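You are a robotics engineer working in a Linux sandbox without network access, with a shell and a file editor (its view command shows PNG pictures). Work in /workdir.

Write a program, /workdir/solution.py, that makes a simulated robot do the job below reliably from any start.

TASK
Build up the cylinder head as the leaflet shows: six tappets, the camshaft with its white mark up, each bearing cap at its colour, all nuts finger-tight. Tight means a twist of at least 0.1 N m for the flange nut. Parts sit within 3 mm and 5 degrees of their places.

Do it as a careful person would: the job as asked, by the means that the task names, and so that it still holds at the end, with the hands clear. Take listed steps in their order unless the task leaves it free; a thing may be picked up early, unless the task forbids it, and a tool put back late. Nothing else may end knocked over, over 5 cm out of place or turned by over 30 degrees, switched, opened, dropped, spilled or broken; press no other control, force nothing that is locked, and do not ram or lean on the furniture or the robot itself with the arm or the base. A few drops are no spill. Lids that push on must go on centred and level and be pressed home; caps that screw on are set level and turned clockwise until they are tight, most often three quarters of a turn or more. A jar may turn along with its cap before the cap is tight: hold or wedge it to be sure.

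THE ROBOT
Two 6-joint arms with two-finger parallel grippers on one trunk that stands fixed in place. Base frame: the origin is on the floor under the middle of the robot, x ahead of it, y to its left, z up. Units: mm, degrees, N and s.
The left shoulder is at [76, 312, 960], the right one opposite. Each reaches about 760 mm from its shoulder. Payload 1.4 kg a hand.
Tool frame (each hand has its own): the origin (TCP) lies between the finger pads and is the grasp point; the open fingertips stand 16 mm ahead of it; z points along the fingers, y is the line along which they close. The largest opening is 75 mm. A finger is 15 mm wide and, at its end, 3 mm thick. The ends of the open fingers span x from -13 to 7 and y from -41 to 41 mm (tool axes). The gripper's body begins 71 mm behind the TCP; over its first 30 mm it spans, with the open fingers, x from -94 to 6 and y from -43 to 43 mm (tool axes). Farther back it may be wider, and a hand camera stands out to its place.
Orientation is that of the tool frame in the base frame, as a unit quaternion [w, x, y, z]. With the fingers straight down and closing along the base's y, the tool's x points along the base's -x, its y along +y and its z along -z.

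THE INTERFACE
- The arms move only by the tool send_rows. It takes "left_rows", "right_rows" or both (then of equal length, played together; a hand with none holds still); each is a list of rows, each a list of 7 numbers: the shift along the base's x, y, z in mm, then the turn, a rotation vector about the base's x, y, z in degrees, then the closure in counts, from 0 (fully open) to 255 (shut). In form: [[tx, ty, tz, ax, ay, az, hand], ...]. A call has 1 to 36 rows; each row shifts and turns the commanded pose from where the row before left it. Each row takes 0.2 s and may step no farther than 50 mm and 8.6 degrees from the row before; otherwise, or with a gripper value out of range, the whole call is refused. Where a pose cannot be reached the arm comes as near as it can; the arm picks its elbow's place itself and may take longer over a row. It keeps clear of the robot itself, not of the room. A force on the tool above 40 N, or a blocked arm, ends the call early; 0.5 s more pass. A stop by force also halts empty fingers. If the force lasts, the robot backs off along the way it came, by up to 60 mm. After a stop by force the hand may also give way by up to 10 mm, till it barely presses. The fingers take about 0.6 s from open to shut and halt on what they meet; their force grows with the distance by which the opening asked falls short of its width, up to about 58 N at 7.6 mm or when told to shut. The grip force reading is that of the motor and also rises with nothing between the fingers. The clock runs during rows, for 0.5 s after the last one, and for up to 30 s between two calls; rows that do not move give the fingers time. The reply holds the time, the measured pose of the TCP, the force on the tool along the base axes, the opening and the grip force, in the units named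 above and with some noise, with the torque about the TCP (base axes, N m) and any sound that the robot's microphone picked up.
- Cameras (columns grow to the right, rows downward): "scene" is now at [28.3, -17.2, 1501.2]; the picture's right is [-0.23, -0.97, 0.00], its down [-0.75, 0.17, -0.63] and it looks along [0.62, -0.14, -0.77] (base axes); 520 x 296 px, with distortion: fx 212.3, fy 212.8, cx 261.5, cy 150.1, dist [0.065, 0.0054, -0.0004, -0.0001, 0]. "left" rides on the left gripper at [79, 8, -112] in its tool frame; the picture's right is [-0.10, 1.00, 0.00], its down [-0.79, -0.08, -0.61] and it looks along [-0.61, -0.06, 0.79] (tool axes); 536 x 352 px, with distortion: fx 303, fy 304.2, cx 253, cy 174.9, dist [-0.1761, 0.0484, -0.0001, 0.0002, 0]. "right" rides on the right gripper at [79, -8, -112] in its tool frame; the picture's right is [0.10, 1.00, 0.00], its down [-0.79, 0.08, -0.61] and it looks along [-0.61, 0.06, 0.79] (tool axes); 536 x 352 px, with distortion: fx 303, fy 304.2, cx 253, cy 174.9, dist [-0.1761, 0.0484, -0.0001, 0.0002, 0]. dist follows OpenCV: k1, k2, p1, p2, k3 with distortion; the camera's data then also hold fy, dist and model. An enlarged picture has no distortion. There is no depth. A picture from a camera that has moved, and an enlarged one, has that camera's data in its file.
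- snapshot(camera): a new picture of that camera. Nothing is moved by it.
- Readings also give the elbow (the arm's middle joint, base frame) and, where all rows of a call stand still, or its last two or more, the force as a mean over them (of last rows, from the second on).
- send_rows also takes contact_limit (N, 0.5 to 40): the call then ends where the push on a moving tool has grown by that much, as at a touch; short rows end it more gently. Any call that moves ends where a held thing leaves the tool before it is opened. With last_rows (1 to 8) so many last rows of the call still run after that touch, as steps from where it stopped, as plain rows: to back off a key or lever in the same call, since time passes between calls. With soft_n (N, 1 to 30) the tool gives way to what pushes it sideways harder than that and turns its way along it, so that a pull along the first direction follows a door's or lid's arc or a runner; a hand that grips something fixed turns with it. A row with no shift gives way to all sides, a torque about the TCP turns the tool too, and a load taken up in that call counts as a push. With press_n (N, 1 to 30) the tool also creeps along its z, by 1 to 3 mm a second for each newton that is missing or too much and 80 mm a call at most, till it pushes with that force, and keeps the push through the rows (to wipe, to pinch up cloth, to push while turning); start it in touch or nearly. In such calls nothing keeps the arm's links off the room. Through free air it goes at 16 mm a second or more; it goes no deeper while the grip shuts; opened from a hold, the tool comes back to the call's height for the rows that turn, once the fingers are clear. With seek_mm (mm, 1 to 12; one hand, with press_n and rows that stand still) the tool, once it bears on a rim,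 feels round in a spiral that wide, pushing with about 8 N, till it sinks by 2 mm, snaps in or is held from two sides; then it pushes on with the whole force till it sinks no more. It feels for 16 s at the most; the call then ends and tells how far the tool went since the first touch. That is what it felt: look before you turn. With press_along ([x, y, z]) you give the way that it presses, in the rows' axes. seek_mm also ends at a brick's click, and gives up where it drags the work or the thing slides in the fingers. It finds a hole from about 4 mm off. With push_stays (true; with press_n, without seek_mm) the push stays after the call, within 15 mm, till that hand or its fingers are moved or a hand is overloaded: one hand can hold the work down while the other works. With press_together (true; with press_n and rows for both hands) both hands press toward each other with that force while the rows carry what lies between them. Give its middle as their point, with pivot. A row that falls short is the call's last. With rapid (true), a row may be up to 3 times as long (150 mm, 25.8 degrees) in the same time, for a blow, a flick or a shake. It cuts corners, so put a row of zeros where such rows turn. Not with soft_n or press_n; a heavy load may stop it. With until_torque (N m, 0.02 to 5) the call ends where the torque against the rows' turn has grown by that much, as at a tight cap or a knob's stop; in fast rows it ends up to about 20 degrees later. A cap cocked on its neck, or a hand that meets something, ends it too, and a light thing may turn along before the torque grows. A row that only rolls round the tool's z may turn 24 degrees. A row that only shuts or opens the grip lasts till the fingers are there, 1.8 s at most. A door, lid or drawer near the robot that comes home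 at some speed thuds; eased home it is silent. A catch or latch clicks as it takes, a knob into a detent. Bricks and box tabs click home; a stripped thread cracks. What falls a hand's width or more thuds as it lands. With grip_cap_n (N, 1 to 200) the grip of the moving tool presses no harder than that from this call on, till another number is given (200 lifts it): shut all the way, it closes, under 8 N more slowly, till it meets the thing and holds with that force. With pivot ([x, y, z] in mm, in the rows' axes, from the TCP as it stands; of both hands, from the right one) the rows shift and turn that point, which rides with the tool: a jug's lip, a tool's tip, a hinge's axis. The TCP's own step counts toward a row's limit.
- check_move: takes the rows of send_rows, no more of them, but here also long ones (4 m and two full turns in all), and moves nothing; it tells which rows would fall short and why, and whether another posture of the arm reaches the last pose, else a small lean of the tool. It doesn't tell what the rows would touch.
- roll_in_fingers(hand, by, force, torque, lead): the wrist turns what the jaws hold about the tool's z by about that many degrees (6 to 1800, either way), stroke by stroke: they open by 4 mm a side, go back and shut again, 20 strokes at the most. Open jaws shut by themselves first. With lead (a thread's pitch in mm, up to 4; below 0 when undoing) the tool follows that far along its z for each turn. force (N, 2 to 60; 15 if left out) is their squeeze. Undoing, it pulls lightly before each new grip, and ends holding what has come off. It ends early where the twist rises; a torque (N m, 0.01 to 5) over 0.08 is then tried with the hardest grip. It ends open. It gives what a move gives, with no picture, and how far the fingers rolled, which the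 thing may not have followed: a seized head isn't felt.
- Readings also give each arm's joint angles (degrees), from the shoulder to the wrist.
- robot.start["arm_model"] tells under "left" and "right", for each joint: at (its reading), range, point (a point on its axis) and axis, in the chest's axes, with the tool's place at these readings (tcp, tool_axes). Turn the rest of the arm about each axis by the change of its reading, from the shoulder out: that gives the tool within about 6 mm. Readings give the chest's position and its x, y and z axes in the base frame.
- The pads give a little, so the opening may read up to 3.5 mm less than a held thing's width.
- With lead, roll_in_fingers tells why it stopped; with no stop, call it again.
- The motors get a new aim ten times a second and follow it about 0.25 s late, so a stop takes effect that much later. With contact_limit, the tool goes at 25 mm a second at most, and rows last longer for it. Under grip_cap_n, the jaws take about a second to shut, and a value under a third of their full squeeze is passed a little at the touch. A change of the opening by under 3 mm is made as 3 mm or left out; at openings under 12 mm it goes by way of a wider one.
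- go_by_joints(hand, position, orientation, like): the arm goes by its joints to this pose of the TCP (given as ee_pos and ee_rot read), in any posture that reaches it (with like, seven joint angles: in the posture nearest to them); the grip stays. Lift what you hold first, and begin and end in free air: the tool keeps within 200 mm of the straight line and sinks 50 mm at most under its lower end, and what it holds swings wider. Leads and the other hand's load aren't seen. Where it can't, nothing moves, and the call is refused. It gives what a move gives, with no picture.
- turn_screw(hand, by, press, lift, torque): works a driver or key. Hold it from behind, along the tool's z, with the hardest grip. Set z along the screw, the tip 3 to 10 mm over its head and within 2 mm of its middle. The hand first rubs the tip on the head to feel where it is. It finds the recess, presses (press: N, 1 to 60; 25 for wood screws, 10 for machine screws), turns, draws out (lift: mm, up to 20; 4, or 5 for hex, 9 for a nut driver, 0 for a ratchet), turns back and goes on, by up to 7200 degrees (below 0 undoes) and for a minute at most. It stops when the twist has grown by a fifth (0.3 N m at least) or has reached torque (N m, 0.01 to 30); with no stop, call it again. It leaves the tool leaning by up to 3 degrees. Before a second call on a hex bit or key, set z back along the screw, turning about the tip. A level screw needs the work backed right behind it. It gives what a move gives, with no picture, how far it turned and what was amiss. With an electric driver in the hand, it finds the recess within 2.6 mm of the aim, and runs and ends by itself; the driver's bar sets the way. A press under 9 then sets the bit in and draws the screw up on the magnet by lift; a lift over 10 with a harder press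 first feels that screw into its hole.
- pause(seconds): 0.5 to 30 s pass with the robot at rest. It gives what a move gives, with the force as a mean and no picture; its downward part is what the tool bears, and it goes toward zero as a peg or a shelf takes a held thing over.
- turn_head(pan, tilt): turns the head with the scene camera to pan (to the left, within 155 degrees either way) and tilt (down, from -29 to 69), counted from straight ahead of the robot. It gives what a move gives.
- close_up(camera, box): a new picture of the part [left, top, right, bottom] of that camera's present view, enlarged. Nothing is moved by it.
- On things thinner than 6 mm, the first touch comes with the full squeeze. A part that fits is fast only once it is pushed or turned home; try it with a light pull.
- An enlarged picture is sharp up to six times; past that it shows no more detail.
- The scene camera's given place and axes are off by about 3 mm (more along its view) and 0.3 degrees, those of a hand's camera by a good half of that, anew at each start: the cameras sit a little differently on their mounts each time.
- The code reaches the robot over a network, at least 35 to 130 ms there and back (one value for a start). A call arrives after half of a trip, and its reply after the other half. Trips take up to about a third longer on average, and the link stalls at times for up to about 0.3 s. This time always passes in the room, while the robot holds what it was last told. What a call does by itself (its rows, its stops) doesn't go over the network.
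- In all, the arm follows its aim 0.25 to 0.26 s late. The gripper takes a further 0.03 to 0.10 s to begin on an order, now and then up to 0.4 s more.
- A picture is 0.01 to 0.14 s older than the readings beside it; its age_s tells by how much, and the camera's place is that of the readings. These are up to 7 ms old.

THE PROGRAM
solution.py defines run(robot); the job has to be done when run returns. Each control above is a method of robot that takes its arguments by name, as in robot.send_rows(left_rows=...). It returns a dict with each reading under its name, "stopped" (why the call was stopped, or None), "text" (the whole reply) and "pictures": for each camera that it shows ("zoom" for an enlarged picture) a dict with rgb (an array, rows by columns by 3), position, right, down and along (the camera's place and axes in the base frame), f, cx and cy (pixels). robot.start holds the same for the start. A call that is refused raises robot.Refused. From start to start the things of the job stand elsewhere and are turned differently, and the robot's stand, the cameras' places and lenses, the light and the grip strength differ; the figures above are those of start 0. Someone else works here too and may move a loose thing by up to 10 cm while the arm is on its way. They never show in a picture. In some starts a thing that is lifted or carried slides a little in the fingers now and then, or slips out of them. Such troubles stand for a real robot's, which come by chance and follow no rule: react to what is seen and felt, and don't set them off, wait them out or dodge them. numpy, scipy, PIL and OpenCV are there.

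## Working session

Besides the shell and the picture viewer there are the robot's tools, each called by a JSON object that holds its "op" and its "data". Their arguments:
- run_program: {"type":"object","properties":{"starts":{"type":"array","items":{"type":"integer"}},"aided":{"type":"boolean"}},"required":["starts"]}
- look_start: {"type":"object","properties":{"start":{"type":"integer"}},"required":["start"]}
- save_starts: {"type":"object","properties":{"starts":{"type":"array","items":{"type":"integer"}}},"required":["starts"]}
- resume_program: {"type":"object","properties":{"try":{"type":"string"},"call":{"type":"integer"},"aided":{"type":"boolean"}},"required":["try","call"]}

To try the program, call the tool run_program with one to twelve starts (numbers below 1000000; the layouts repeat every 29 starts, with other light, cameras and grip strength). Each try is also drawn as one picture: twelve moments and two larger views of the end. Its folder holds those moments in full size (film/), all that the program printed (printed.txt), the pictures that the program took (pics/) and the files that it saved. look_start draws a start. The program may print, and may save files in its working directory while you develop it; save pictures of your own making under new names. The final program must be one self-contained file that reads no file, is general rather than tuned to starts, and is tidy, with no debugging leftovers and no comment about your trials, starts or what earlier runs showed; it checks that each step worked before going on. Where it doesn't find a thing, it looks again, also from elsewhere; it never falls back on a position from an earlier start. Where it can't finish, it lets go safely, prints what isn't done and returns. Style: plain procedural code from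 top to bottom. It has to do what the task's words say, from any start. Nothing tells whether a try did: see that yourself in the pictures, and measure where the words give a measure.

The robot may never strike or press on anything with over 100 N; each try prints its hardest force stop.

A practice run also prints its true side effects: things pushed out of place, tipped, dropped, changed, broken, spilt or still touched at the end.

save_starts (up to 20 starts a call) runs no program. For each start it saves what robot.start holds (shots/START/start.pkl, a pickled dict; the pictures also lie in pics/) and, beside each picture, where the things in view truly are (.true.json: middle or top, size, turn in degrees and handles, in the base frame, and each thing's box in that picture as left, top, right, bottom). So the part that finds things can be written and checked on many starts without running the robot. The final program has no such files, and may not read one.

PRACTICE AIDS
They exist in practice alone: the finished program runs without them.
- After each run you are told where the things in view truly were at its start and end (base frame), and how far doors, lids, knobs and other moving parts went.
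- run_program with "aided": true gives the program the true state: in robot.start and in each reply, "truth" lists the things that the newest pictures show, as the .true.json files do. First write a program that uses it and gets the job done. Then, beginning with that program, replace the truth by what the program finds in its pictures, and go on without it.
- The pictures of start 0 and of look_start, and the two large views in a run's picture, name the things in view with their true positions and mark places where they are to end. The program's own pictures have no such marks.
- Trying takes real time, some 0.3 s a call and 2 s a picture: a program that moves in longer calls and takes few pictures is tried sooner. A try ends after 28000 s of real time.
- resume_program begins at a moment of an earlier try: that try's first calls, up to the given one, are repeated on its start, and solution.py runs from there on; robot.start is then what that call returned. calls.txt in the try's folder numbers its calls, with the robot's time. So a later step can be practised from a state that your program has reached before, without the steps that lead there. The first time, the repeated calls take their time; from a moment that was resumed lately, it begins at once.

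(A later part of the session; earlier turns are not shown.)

```bash
cd /workdir; cat src/7_handle.py src/8_nuts.py
```

```text
# ---------------------------------------------------------------- taking and placing

def held_pose(hand):
    return tool_pose(hand) @ arms[hand]['held']


def tool_for(hand, T, height=0):
    """The tool pose that brings the held part to pose T, or that high over it."""
    return shift(0, 0, height) @ T @ inv(arms[hand]['held'])


def views_of(hand, part, T, width):
    if part['kind'] == 'camshaft':
        return [take(hand, middle(part['kind'], T), width + 40), take(hand)]
    return [take(hand, middle(part['kind'], T), width)]


def look_at(hand, part, within):
    """Finds a loose part again with the hand's camera, or the head if that hides it. Tells whether it lies as it was thought to."""
    kind, start = part['kind'], part['pose']
    if start[2, 3] < -40 and behind_head(middle(kind, start) - (0, 0, 5), camera_pose(hand)[:3, 3]):
        sight_head(hand, [take(hand)], within)
        return True
    views = views_of(hand, part, start, 70 + 2 * within)
    ahead = [(other, inv(views[0]['pose']) @ other['pose']) for other in world['parts'] if other['state'] == 'loose']
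    for other, T in ahead:
        if 30 < T[2, 3] < (inv(views[0]['pose']) @ start)[2, 3] - 15 and other['kind'] != 'camshaft':
            bar(views[0], *bulk(other))
    doubt = spread(within, within, 3, 1, 1, KINDS[kind]['askew'] if stands(part) else 8, about=start)
    doubt += spread(0, 0, 0, 0, 3 * (kind == 'camshaft'), 20 * (kind == 'nut') + 0.01)
    T, _, support = find(views, KINDS[kind]['model'], start, doubt, within, turns_of(kind))
    if within > 5 and kind != 'camshaft':
        other, better = lie_of(kind, views[0], (*middle(kind, start)[:2], floor_of(kind, start)), within)
        T, support = (other, better) if better > support + 0.06 else (T, support)
    if support < 0.32:
        raise Trouble('the %s is not where it was' % part['name'])
    if within > 5 and kind == 'tappet':
        T = end_for_end(views[0], T, start)
    part['pose'] = T @ spin(2, -heading(inv(start) @ T) * (kind in ROUND))
    return np.linalg.norm(step_between(start, part['pose'])[3:]) < 16


def look_at_load(hand, views, doubt):
    """Measures how the part sits in the fingers."""
    arm = arms[hand]
    kind, start = arm['part']['kind'], views[0]['tool'] @ arm['held']
    twist = {'tappet': 0.01, 'nut': 15}.get(kind, doubt)
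    T, _, support = find([dict(view, barred=0 * view['barred']) for view in views], KINDS[kind]['model'], start,
                         spread(*[doubt] * 5, twist), 2 + 2 * doubt, turns_of(kind) if kind == 'nut' else (np.eye(4),), blurs=(3, 2, 1.3, 1))
    if support > 0.3:
        arm['held'] = inv(views[0]['tool']) @ T @ spin(2, -heading(inv(start) @ T) * (kind in ROUND))
    return support


def look_at_work(hand, within=0, doubt=0.7):
    """Sights the part in the fingers, and the head round it; that is searched for `within` so many mm."""
    arm = arms[hand]
    part = arm['part']
    views = views_of(hand, part, shift(0, 0, -6) @ held_pose(hand), 100)
    look_at_load(hand, views, doubt)
    if within and len(views) == 1:
        views.append(take(hand))
    for view, hull in itertools.product(views, hulls(part['kind'], 1)):
        blot(view, apply(held_pose(hand), hull))
    return sight_head(hand, views[::-1], within)


def pick(hand, part, turn, grip):
    """Takes a part, unless it turns out to lie otherwise than was thought.

    `grip` is the tool's pose in the part's frame once that is turned by `turn`."""
    arm, (width, opening) = arms[hand], width_of(part['kind'], grip)

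    def goal():
        return part['pose'] @ turn @ grip

    world['failures'].append((hand, goal()))
    travel(hand, over(hand, goal(), 30), opening)
    if not look_at(hand, part, 15):
        world['failures'].pop()
        return False
    for height in (21, 0) if opening < width + 14 else (0,):
        line(hand, shift(0, 0, height) @ goal(), 6)
        look_at(hand, part, 3)
        settle(hand, shift(0, 0, height) @ goal(), (1.8, 1.8, 1.5, 2.5, 2.5, 5), PADS, tries=4)
    if abs(set_fingers(hand, 0, KINDS[part['kind']]['squeeze']) - width) > 5:
        raise Trouble('the fingers have missed the %s' % part['name'])
    world['failures'].pop()
    arm['held'] = shift((apply(inv(tool_pose(hand)) @ goal(), PADS) - PADS) * (1, 0, 1)) @ inv(grip)
    arm['load_at'] = middle(part['kind'], arm['held'])
    part.update(state='held', pose=part['pose'] @ turn)
    hold(hand, part)
    lift(hand)
    look_at_load(hand, views_of(hand, part, held_pose(hand), 70), 1.5)
    return True


def let_go(hand, gap):
    """Takes the strain off the arm, opens the fingers and draws them up."""
    arm = arms[hand]
    part = arm['part']
    part.update(pose=held_pose(hand), state='loose')
    hold(hand, None)
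    rest = resting(hand, arm['q'])
    send(hand, [(rest, 0)] * 3 + [(rest, gap)] * 3)
    lift(hand)


def put_down(hand, spots):
    """Sets the held part down on one of the spots."""
    arm = arms[hand]
    part, goal = arm['part'], landing(hand, spots)
    level = TABLE if goal is not part['pose'] else goal[2, 3]
    travel(hand, over(hand, tool_for(hand, goal), 25))
    look_at_load(hand, views_of(hand, part, held_pose(hand), 70), 2)
    line(hand, tool_for(hand, goal, -4), 4, free=False, rest=2)
    let_go(hand, width_of(part['kind'], inv(arm['held']))[1])
    part['moved'] = True
    if lean(goal) < 40:
        part['pose'] = shift(*part['pose'][:2, 3], level) @ spin(2, heading(part['pose']))


def align(hand, goal):
    """Brings the held part to where the shoulder alone would lower it onto the pose `goal`."""
    arm = arms[hand]
    slack, hover = (KINDS[arm['part']['kind']][key] for key in ('slack', 'hover'))
    for _ in range(3):
        settle(hand, tool_for(hand, goal), slack, arm['held'][:3, 3], hover, 4)
        look_at_work(hand)
        miss = miss_at(hand, tool_for(hand, goal), arm['held'][:3, 3], True)[0] + (0, 0, hover, 0, 0, 0)
        if np.linalg.norm(miss / slack) < 1.4:
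            return


def land(hand, point, height):
    """Lowers a point of the tool toward a height by the shoulder alone; the other joints stay stuck."""
    arm = arms[hand]
    change = np.eye(6)[1] * (height - apply(tool_pose(hand), point)[2]) / jacobian(hand, arm['q'], point)[2, 1]
    follow(hand, [arm['q'] + change * k / 4 for k in range(1, 5)], free=False, rest=2)


def work_in(hand, T, point, first, last, sway=(1, 1)):
    """Bears down toward tool pose T and pushes a point of the tool round in a widening circle.

    `first` and `last` give the sideways and the downward force at the start and at the end."""
    arm, q = arms[hand], joints_for(hand, T)
    centre = resting(hand, q) + np.eye(6)[1] * (arm['lead'][1, 1] - arm['lead'][0, 1]) / 2
    pushes = [(sway[0] * side * np.cos(k), sway[1] * side * np.sin(k), -down) for k, (side, down) in enumerate(np.linspace(first, last, 19))]
    send(hand, [(centre + lead_for(hand, q, push, point), arm['asked']) for push in pushes + [(0, 0, -last[1])] * 2])


def attitude_for(hand, mouth):
    """The pose in which the part, as it is now held, best starts into its place, and how deep it can be guided."""
    arm = arms[hand]
    ways = [(inv(arm['held']), sink, cost) for sink, cost in SINKS[arm['part']['kind']] + ((-2, 30),)]
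    costs, turns = grip_costs(hand, arm['part'], mouth, 'fit', ways)
    if not np.isfinite(costs.min()):
        raise Trouble('the %s sits askew in the fingers' % arm['part']['name'])
    return mouth @ turns[costs.argmin()], ways[costs.argmin()][1]


def insert(hand, mouth):
    """Guides the held part into its place from the pose `mouth` on, and lets it go."""
    arm = arms[hand]
    name, kind = arm['part']['name'], KINDS[arm['part']['kind']]
    for _ in range(3):
        goal, sink = attitude_for(hand, mouth)
        before = arm['held']
        travel(hand, over(hand, tool_for(hand, goal), 35))
        if look_at_work(hand, 18, 2) > 0.4 and np.abs(step_between(before, arm['held'])).max() < 4:
            break
    depth = max(3, min(sink, 6))
    world['failures'].append((hand, tool_for(hand, goal)))

    def sunk():
        return mouth[2, 3] - held_pose(hand)[2, 3]

    def centred():
        return np.linalg.norm((held_pose(hand) - mouth)[:2, 3]) < 1.3

    for attempt in range(3):
        line(hand, tool_for(hand, goal, kind['hover'] + 6), 5, free=attempt == 0)
        if look_at_work(hand, 8) < 0.4:
            raise Trouble('the %s hand does not see the head' % hand)
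        align(hand, goal)
        land(hand, arm['held'][:3, 3], mouth[2, 3] - depth - 1)
        look_at_work(hand)
        for forces in (((0.8, 0.5), (1.5, 2.5)), ((1.4, 1.5), (2.2, 4))):
            if sunk() < (depth - 1.5 if centred() else max(depth - 1.5, 3.5)):
                work_in(hand, tool_for(hand, goal, -depth), arm['held'][:3, 3], *forces, kind['sway'])
                look_at_work(hand)
        if sunk() > (min(sink - 1, 2) if centred() else 3.5):
            break
    else:
        if not centred() or sunk() < -3:
            raise Trouble('the %s does not go in' % name)
    world['failures'].pop()
    if sunk() < sink - 5:
        line(hand, tool_for(hand, goal, -sink), 4, free=False)
    let_go(hand, kind['width'] + (12 if name == 'camshaft' else 6))


def press_home(part, force):
    """Presses with shut fingers on a part that has stuck on its way down."""
    kind = KINDS[part['kind']]
    top, proud = shift(*part['place'], kind['seat'] + kind['solids'][0][6]), part['pose'][2, 3] - kind['seat']
    ways = np.array([top @ spin(2, np.arange(0, 360, 10)) @ pinch(-1, tilt) for tilt in TILTS])
    costs = {hand: pose_costs(hand, ways, 0, obstacles(part), 2, 30) + np.abs(TILTS)[:, None] / 10 for hand in HANDS}
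    hand = min(HANDS, key=lambda hand: costs[hand].min())
    if not np.isfinite(costs[hand].min()):
        raise Trouble('no hand can press on the %s' % part['name'])
    T = ways.reshape(-1, 4, 4)[costs[hand].argmin()]
    clear_for(hand)
    travel(hand, over(hand, T, proud + 35), 0)
    find_head_again(hand)
    line(hand, shift(0, 0, proud + 14) @ T, 5)
    sight_head(hand, [take(hand)], 8)
    settle(hand, shift(0, 0, proud) @ T, (2, 2, 4, 6, 6, 15), PADS, 8, 4)
    land(hand, PADS, apply(T, PADS)[2] + proud - 2)
    work_in(hand, T, PADS, (0.3 * force, 0.6 * force), (0.5 * force, force))
    lift(hand)


# ---------------------------------------------------------------- turning the nuts
# The fingers hold the nut while the whole hand swings round the stud, stroke by stroke.

PITCH, NUT_OPENING, TWIST = 1.25, 28, 0.2


def stroke_for(part):
    """The hand, its grip and the first and last azimuth of the longest stroke round a nut."""
    x, y = part['place']
    around = [(T, solid) for T, solid in obstacles(part) if solid[:2] != (x, y) or solid[6] != STUD_TOP]
    azimuths, options = np.arange(170, -171, -5.0), []
    for hand, tilt in itertools.product(HANDS, TILTS):
        poses = shift(x, y, KINDS['nut']['seat']) @ spin(2, azimuths) @ pinch(4, tilt)
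        ok = np.minimum(joint_room(joints_for(hand, poses)), joint_room(joints_for(hand, shift(0, 0, 14) @ poses))) > 6
        for lift in (0, 7):
            if ok.any():
                ok[ok] = hand_room(hand, shift(0, 0, lift) @ poses[ok], NUT_OPENING, around, 3) > 2
        for clear, run in itertools.groupby(zip(azimuths, ok), key=lambda pair: pair[1]):
            run = [azimuth for azimuth, _ in run]
            spare = run[0] - run[-1]
            span = min(spare // 60 * 60, 120) or spare
            if clear and span >= 35:
                first = (run[0] + run[-1] + span) / 2
                options.append((span + min(spare - span, 30) / 2 - 0.7 * abs(tilt - 10), hand, pinch(4, tilt), first, first - span))
    if not options:
        raise Trouble('no hand can turn the %s' % part['name'])
    return max(options, key=lambda option: option[0])[1:]


def nut_height(hand, part, heights):
    """Measures the height of a nut on its stud, near one of the heights; the first if it does not show."""
    view = take(hand, (*part['place'], np.mean(heights) + 5), 100)
    masked = dict(view, barred=view['barred'].copy())
    bar(masked, shift(*part['place'], 0), [(0, 0, 0, 0, 7, min(heights), max(heights) + 10)])
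    sight_head(hand, [masked])
    fits = [fit([dict(view, pose=camera_pose(hand))], nut_model, shift(*part['place'], height) @ turn,
                spread(0.5, 0.5, 3, 2, 2, 20), blurs=(8, 5, 3, 1.7, 1)) for height in heights for turn in turns_of('nut')]
    T, _, support = max(fits, key=lambda result: result[2])
    return T[2, 3] if support > 0.3 else heights[0]


def tighten(part):
    """Runs a nut down its stud until it stands on the cap and has twice resisted the fingers."""
    hand, grip, first, last = stroke_for(part)
    seat, height, offset = KINDS['nut']['seat'], part['pose'][2, 3], np.zeros(3)

    def at(azimuth):
        return shift(*part['place'], max(height - 2, seat + 0.4)) @ spin(2, azimuth) @ grip

    def swing(start, end, stride, aside=(0, 0, 0), **options):
        azimuths = np.linspace(start, end, int(np.ceil(abs(end - start) / stride)) + 1)[1:]
        follow(hand, list(joints_for(hand, shift(aside) @ at(azimuths))), **options)

    travel(hand, over(hand, at(first), 26), NUT_OPENING)
    find_head_again(hand)
    height = nut_height(hand, part, [height])
    line(hand, at(first), 5)
    resisted, unseen = 0, np.inf
    for _ in range(int(4500 / (first - last))):
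        if unseen >= 350 or height < seat + 1:
            height, unseen = nut_height(hand, part, [height]), 0
        if resisted >= 2 and height < seat + 1:
            return lift(hand)
        settle(hand, at(first), (4, 4, 2.5, 6, 6, 12), PADS, tries=2)
        gently = height - PITCH * (first - last) / 360 < seat + 0.5
        try:
            swing(first, last, 4 if gently else 7, free=False, regrip=0, grip_cap_n=40, **({'until_torque': TWIST} if gently else {}))
            resisted = 0
        except Trouble as stop:
            if 'torque' not in str(stop) and 'left the tool' not in str(stop):
                raise
            resisted += 'torque' in str(stop)
        reached = np.clip(heading(tool_pose(hand) @ inv(grip)), last, first - 1)
        height, unseen = max(seat, height - PITCH * (first - reached) / 360), unseen + first - last
        swing(reached, first, 7, offset, regrip=NUT_OPENING)
        if not resisted:
            offset = np.clip(offset + 0.7 * miss_at(hand, at(first), PADS, False)[0][:3], -6, 6)
    raise Trouble('the %s does not become tight' % part['name'])
```

```bash
cd /workdir; cat src/5b_parts.py src/9_job.py
```

```text
def corners(solid, margin=0):
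    x, y, a, b, r, bottom, top = solid
    return list(itertools.product((x - a - r - margin, x + a + r + margin), (y - b - r - margin, y + b + r + margin), (bottom, top + margin)))


def grid_of(xs, ys, z):
    return np.stack(np.meshgrid(xs, ys, [z], indexing='ij'), -1)[:, :, 0]


def bar(view, T, solids):
    for solid in solids:
        blot(view, apply(T, corners(solid, 2.5)))


def bar_known(view):
    """Bars all that is known to stand about, but for the head."""
    for name in {'leaflet', 'cradle'} & set(world['fixtures']):
        bar(view, *world['fixtures'][name])
    for part in world['parts']:
        bar(view, *bulk(part))
    return view


def is_barred(view, point):
    return sample(view['barred'], project(view, point)[None, None]).any()


def behind_head(point, eye):
    return not len(in_sight(np.array([point]), eye, [(-54, -128, TABLE, 54, 128, 0)]))


def find_leaflet():
    """Finds the leaflet by the pale border of its sheet."""
    view = take('scene', (220, 0, 20), 1000)
    bar(view, np.eye(4), HEAD_SOLIDS)
    white, grid = view['rgb'].min(2), grid_of(np.arange(90, 330, 3), np.arange(-300, 300, 3), TABLE)
    up = (LEAFLET[0] - LEAFLET[1]) / 304
    pairs = [((0, y, 0) + 5 * up, (-9, y, 0)) for y in range(-200, 201, 25)]
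    pairs += [(k * up + (0, 204 * s, 0), k * up + (0, 220 * s, 0)) for k in range(10, 280, 30) for s in (-1, 1)]
    guesses = []
    for yaw in range(-24, 25, 3):
        inside, outside = (np.array([sample(white, project(view, grid + apply(spin(2, yaw), point))) for point in side]) for side in zip(*pairs))
        score = np.clip(inside - outside, -0.1, 0.15).mean(0)
        guesses.append((score.max(), shift(grid.reshape(-1, 3)[score.argmax()]) @ spin(2, yaw)))
    T, _, support = fit([view], leaflet_model, max(guesses, key=lambda guess: guess[0])[1], spread(9, 9, 1, 0.3, 0.3, 3), blurs=(8, 5, 3, 2))
    if support > 0.4:
        world['fixtures']['leaflet'] = (T, LEAFLET_SOLIDS)


FRONT_EDGE = -282
TABLE_GRID = grid_of(np.arange(FRONT_EDGE, 340, 1.5), np.arange(-580, 580, 1.5), TABLE + 10)


def mapped(view, image, grid):
    """An image of a view at the points of a grid, and which of them it shows."""
    uv = project(view, grid)
    inside = (uv > 1).all(2) & (uv < np.array(view['barred'].shape[::-1]) - 2).all(2)
    return sample(image, uv), inside & (apply(inv(view['pose']), grid)[..., 2] > 60) & (sample(view['barred'], uv) == 0)


def table_map(view):
    """A view of the table as from above: the log of its colours over those of the wood round about."""
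    colours, inside = mapped(view, view['rgb'], TABLE_GRID)
    colours[~inside] = np.median(colours[inside], 0) if inside.any() else 0
    wood = cv2.medianBlur((colours * 255).astype(np.uint8), 61) / np.float32(255)
    return np.log((colours + 0.03) / (wood + 0.03)) * inside[..., None]


def peaks(score, least, apart, grid=TABLE_GRID):
    """Places on a grid where a score is highest round about."""
    tops = (score == cv2.dilate(score, np.ones((apart, apart)))) & (score > least)
    return sorted(zip(score[tops], grid[tops]), key=lambda peak: -peak[0])[:12]


def standing(view, point, height):
    """Where a thing stands whose point at this height shows at a point of the table grid."""
    eye = view['pose'][:3, 3]
    return shift(eye + (point - eye) * (TABLE + height - eye[2]) / (point[2] - eye[2]) - (0, 0, height))


def hints(view):
    """Guesses at parts, by colour: the score, the name, and poses to try."""
    r, g, b = np.moveaxis(table_map(view), -1, 0)
    steel = np.clip((b - r) / 0.25, 0, 1)
    brass = np.clip(np.maximum(g - b - 0.1, -(r + g) / 2 - 0.5) / 0.4, 0, 1) * (b - r < 0.3)
    blurred = lambda image, mm: cv2.GaussianBlur(image, (0, 0), mm / 1.5)
    found = [(score, 'tappet', [standing(view, at, 15)]) for score, at in peaks(blurred(steel, 7), 0.25, 15)]
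    found += [(score, 'nut', [standing(view, at, 6) @ spin(2, turn) for turn in (0, 20, 40)]) for score, at in peaks(blurred(brass, 4), 0.2, 11)]
    marks = {'red': np.minimum(r - g - 0.4, r - b - 0.2), 'yellow': np.minimum(g - b - 0.5, g + 0.1), 'blue': b - r - 0.9}
    for colour, lead in marks.items():
        for score, at in peaks(blurred(np.clip(lead / 0.3, 0, 1), 4), 0.3, 31):
            found.append((score, colour + ' cap', [standing(view, at, 18) @ spin(2, turn) for turn in range(0, 180, 12)]))
    shaft = np.zeros((165, 165), np.float32)
    shaft[76:89] = 1 / (13 * 165)
    shaft[62:68] = shaft[97:103] = -0.5 / (12 * 165)
    small = cv2.resize(steel, None, fx=1 / 3, fy=1 / 3, interpolation=cv2.INTER_AREA)
    best = (0,)
    for turn in range(0, 180, 4):
        kernel = cv2.resize(cv2.warpAffine(shaft, cv2.getRotationMatrix2D((82, 82), turn, 1), shaft.shape), (55, 55), interpolation=cv2.INTER_AREA)
        score = cv2.filter2D(small, -1, 9 * kernel, borderType=cv2.BORDER_CONSTANT)
        i, j = np.unravel_index(score.argmax(), score.shape)
        best = max(best, (score.max(), turn, 3 * i, 3 * j))
    if best[0] > 0.3:
        T = standing(view, TABLE_GRID[best[2] + 1, best[3] + 1], 38) @ shift(0, 0, 35)
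        found.append((best[0], 'camshaft', [T @ spin(2, best[1] + end) @ shift(0, -14, 0) for end in (0, 180)]))
    return found


def level_at(points):
    """The height of the deck, the plate or the table at these places."""
    x, y = np.abs(points[..., 0]), np.abs(points[..., 1])
    return np.where((x < 54) & (y < 128), 0, np.where((x < 70) & (y < 160), PLATE, TABLE))


def changes(view, first):
    """Guesses at fallen parts, by where a view shows edges that the first one from there did not."""
    now, then = (cv2.morphologyEx(each['smooth'], cv2.MORPH_GRADIENT, np.ones((3, 3))).max(2) for each in (view, first))
    view, ground = bar_known(dict(view, barred=0 * view['barred'])), TABLE_GRID.copy()
    ground[..., 2] = level_at(ground) + 10
    fresh = np.maximum(now - cv2.dilate(then, np.ones((3, 3))), 0) * (view['barred'] == 0)
    score, inside = mapped(view, cv2.GaussianBlur(fresh, (0, 0), 5), ground)
    return [(score, at, view, first) for score, at in peaks(score * inside, 0.008, 21, ground) if not behind_head(at, view['pose'][:3, 3])]


def support_in(view, kind, T):
    return fit([view], KINDS[kind]['model'], T, 1e-6 * np.eye(6), blurs=(1,))[2]


def misses_at(kind, T):
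    """How often a hand has failed to find or to grip a part there."""
    return sum(np.linalg.norm((apply(tool, PADS) - middle(kind, T))[:2]) < 14 for _, tool in world['failures'])


def lie_of(kind, view, at, within):
    """The likeliest pose of a small part that lies somehow on a level face near a point of it, and its support."""
    model, fits = KINDS[kind]['model'], []
    for rest in rests(kind):
        start = shift(at) @ rest
        doubt = spread(within, within, 2, 3, 3, 10, about=start) + spread(0, 0, 0, 0, 0, 20 * (kind == 'nut'))
        fits += [fit([view], model, start, doubt, T, (4, 2.5, 1.5, 1)) for T in likely_places(view, model, start, within, 2)]
    shown = [len(outline_in(view, model, T)[0]) / len(model(apply(inv(T), view['pose'][:3, 3]))) for T, _, _ in fits]
    return max([(T, support * min(1, 1.4 * share)) for (T, _, support), share in zip(fits, shown)], key=lambda result: result[1], default=(None, 0))


def end_for_end(view, T, expected):
    """A tappet's pose T or its reverse. The closed end looks even and the hollow end mottled, where one shows."""
    eye = apply(inv(T), view['pose'][:3, 3])
    end, reverse = 24 * (eye[2] > 12), T[:3, 2] @ expected[:3, 2] < 0
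    if abs(eye[2] - 12) - 12 > 0.25 * np.linalg.norm(eye):
        face = np.vstack([arc((0, 0, end), radius, 4 * radius)[:, :3] for radius in range(1, 10)])
        shade = np.log(sample(view['rgb'], project(view, apply(T, face))[None])[0].mean(1) + 0.03)
        plane = np.c_[face[:, :2], np.ones(len(face))]
        reverse = (np.std(shade - plane @ np.linalg.lstsq(plane, shade, rcond=None)[0]) > 0.13) == (end > 0)
    return T @ shift(0, 0, 24) @ spin(0, 180) if reverse else T


def missing():
    """The names of the parts that the job needs and that are not accounted for."""
    return list(Counter(name for name, _ in STEPS) - Counter(part['name'] for part in world['parts']))


def find_fallen(name, guesses):
    """Adds a part that lies in any way at one of the guesses: a score, a point, a view and, if there is one, an earlier view."""
    kind, tried, found = kind_of(name), [], []
    for _, at, view, first in sorted(guesses, key=lambda guess: -guess[0]):
        if len(tried) == 5 or is_barred(bar_known(view), at) or any(np.linalg.norm(at - other) < 15 for other in tried):
            continue
        tried.append(at)
        T, support = lie_of(kind, bar_known(take(view['camera'], at, 130)), (*at[:2], level_at(at)), 26 if kind == 'cap' else 12)
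        if support > (0.36 if first else 0.48) and T[0, 3] > FRONT_EDGE + 10 and misses_at(kind, T) < 3:
            gain = support_in(view, kind, T) - support_in(first, kind, T) if first else 1
            if gain > 0.12:
                found.append((support + gain, T))
    if found:
        world['parts'].append(dict(name=name, kind=kind, pose=max(found, key=lambda result: result[0])[1], state='loose'))


def recognise(views):
    """Adds the parts that the views show standing on the table, large ones first, none within another. Returns the guesses."""
    for view in views:
        bar(view, np.eye(4), HEAD_SOLIDS)
    guesses, wanted = [(*hint, view) for view in views for hint in hints(bar_known(view))], missing()
    for _, name, tries, view in sorted(guesses, key=lambda guess: (list(KINDS).index(kind_of(guess[1])), -guess[0])):
        kind = kind_of(name)
        if is_barred(view, middle(kind, tries[0])) or name not in (wanted if kind in ROUND else missing()):
            continue
        model, within = KINDS[kind]['model'], 25 if kind == 'camshaft' else 5
        fits = [fit([view], model, T, spread(within, within, 0.5, 0.3, 0.3, KINDS[kind]['askew'] or 0.01), likely)
                for T in tries for likely in likely_places(view, model, T, within, 2)]
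        T, _, support = max(fits, key=lambda result: result[2], default=(None, None, 0))
        if support > 0.42 and T[0, 3] > FRONT_EDGE + 8 and misses_at(kind, T) < 3 and clearance(T[None, None, :3, 3], obstacles())[0] > 5:
            world['parts'].append(dict(name=name, kind=kind, pose=T, state='loose'))
            if kind == 'camshaft':
                world['fixtures']['cradle'] = (shift(*T[:2, 3], TABLE) @ spin(2, heading(T)), CRADLE_SOLIDS)
            for other in views:
                bar_known(other)
    return guesses


def survey():
    """Looks over the table with the scene camera and lists the loose parts anew."""
    world['parts'] = fitted()
    if not any(part['kind'] == 'camshaft' for part in world['parts']):
        world['fixtures'].pop('cradle', None)
    find_leaflet()
    views = [take('scene', (x, y, TABLE), 600) for x in (-140, 160) for y in (-300, 0, 300)]
    recognise(views)
    firsts = world.setdefault('first views', views)
    for name in missing():
        if name != 'camshaft':
            find_fallen(name, [guess for pair in zip(views, firsts) for guess in changes(*pair)])


def view_of_head():
    return take('scene', (0, 10, 10), 340)


def newly_at(name, place, before, after):
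    """The part that has come to a place on the head between two views, if there is one."""
    kind = kind_of(name)
    model, seat, mouth = (KINDS[kind][key] for key in ('model', 'seat', 'mouth'))
    doubt = spread(1, 2, 2, 1, 5, 1) if kind == 'camshaft' else spread(0.5, 0.5, 2, 2, 4, 20 if kind == 'nut' else 1)
    fits = [fit([after], model, shift(*place, z) @ turn, doubt) for z in np.arange(seat, mouth + 3, 2)
            for turn in (turns_of(kind) if kind == 'nut' else [np.eye(4)])]
    gains = [support - support_in(before, kind, T) for T, _, support in fits]
    if max(gains) > 0.12:
        return dict(name=name, kind=kind, pose=fits[np.argmax(gains)][0], state='loose', place=place)


# ---------------------------------------------------------------- the job

STEPS = ([('tappet', (0, y)) for y in BORES] + [('camshaft', (0, 0))] + [(colour + ' cap', (0, y)) for colour, y in BEARINGS.items()]
         + [('nut', (x, BEARINGS[colour])) for colour in ('yellow', 'red', 'blue') for x in (STUD_X, -STUD_X)])
HIDING_PLACES = [(105, 70), (105, -70)] + [(x, y) for y in (220, -220, 0, 420, -420) for x in (-170, 0, 170) if y or x < 0]


def park(*hands):
    for hand in hands:
        if np.abs(arms[hand]['q'] - parked(hand)).max() > 8:
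            travel(hand, parked(hand))
            go_by_joints(hand, parked(hand))


def clear_for(hand):
    park(*set(HANDS) - {hand})


def get_bearings(hand):
    """Learns an arm's errors from two looks at the head, with the arm well short of its full length."""
    s, seen = HANDS[hand], 0
    for place, azimuth in (((-70, 70 * s, 110), -25), ((-40, 60 * s, 90), -60), ((-90, 30 * s, 110), -40), ((-60, 90 * s, 130), -50)):
        ways = [shift(place) @ spin(2, azimuth * s) @ shift(-back, 0, 0) @ reach(0, 25) for back in range(0, 240, 10)]
        ways = joints_for(hand, np.array(ways))
        follow(hand, [ways[np.minimum(joint_room(ways), 22).argmax()]], 30)
        calm(hand)
        seen += sight_head(hand, [take(hand)], 18 if seen else 45) > 0.4
        if seen == 2:
            return park(hand)
    raise Trouble('the %s hand does not see the head' % hand)


def get_ready():
    for hand in HANDS:
        go_by_joints(hand, parked(hand))
    find_head()
    survey()
    for hand in HANDS:
        find_fingers(hand)
        get_bearings(hand)


def loose(name):
    return [part for part in world['parts'] if part['name'] == name and part['state'] == 'loose']


def search(name):
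    """Looks for a missing part with the hands' cameras: behind the head, and everywhere if there is no other like it."""
    known = loose(name)
    for spot in HIDING_PLACES[:2 if known else None]:
        hand, q = vantage(spot)
        if hand:
            clear_for(hand)
            travel(hand, q, OPEN)
            view = take(hand)
            sight_head(hand, [view])
            guesses = [(score, middle(kind_of(hinted), tries[0]), view, None) for score, hinted, tries, _ in recognise([view])
                       if hinted != 'camshaft' and (hinted == 'nut') == (name == 'nut')]
            if not loose(name) and name != 'camshaft':
                find_fallen(name, guesses)
            if len(loose(name)) > len(known):
                return loose(name)[len(known):]
    return known


def bring(parts, place):
    """Brings one of the parts to a place on the head, by way of the table where it needs another grip."""
    mouth = shift(*place, KINDS[parts[0]['kind']]['mouth'])
    for _ in range(12):
        plan = (rescue([part for part in parts if not stands(part)]) or route([part for part in parts if stands(part)], mouth)
                or rescue([part for part in parts if part['kind'] != 'camshaft' and not part.get('moved')]))
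        if not plan:
            break
        part, hand, turn, grip, spots = plan
        clear_for(hand)
        if not pick(hand, part, turn, grip):
            continue
        if spots:
            put_down(hand, spots)
            continue
        insert(hand, mouth)
        world['parts'] = [other for other in world['parts'] if other is not part]
        return
    raise Trouble('no hand can bring the %s to its place' % parts[0]['name'])


def is_seated(part, within):
    """Whether a part is seen to lie within that distance of its place, and the camshaft with its mark up."""
    off = step_between(shift(*part['place'], KINDS[part['kind']]['seat']), part['pose'])
    return np.linalg.norm(off[:3]) < within and (part['kind'] != 'camshaft' or np.linalg.norm(off[3:]) < 3.5)


def make_safe():
    """Puts down whatever is held, and takes both hands clear."""
    for hand, arm in arms.items():
        for _ in range(3):
            try:
                if arm['part']:
                    lift(hand)
                    put_down(hand, free_spots(arm['part']))
                elif np.abs(arm['q'] - parked(hand)).max() > 8:
                    set_fingers(hand, min(OPEN, arm['gap'] + 14))
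                    lift(hand, 48)
                park(hand)
                break
            except (Trouble, world['robot'].Refused) as trouble:
                print('While clearing away:', trouble)


def install(name, place):
    """Keeps at one part until the scene camera shows it in its place."""
    before, tight, fruitless, presses = view_of_head(), name != 'nut', 0, 0
    for attempt in range(16):
        try:
            park(*HANDS)
            part = newly_at(name, place, before, view_of_head()) if attempt else None
            if attempt and not part:
                survey()
            world['parts'] = [other for other in world['parts'] if other.get('place') != place or other['state'] == 'fitted'] + [part] * bool(part)
            if not part:
                parts = search(name) if name in missing() and (attempt % 4 < 2 or not loose(name)) else loose(name)
                if not parts:
                    fruitless += 1
                    world['failures'].clear()
                    raise Trouble('no %s is to be found' % name)
                bring(parts, place)
            elif tight and is_seated(part, 2.5 + presses / 2):
                part.update(state='fitted', pose=shift(*place, KINDS[part['kind']]['seat']))
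                return
            elif name == 'nut':
                tighten(part)
                tight = True
            elif name != 'camshaft' and part['pose'][2, 3] < KINDS[part['kind']]['mouth'] - 2 and presses < 4:
                presses += 1
                press_home(part, 3 + 3 * presses)
            else:
                bring([part], place)
        except (Trouble, world['robot'].Refused) as trouble:
            print('At the %s: %s' % (name, trouble))
            make_safe()
            if any(arm['part'] for arm in arms.values()) or fruitless > 2:
                break
    raise Trouble('the %s could not be fitted' % name)


def run(robot):
    wake(robot)
    done = 0
    try:
        get_ready()
        for name, place in STEPS:
            if done and kind_of(name) != kind_of(STEPS[done - 1][0]):
                survey()
            install(name, place)
            done += 1
    except (Trouble, robot.Refused) as trouble:
        print('Giving up:', trouble)
        make_safe()
    for name, place in STEPS[done:]:
        print('Not done: the %s at %s on the head' % (name, place))
    if done == len(STEPS):
        print('The head is built up and all nuts are tight.')
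```

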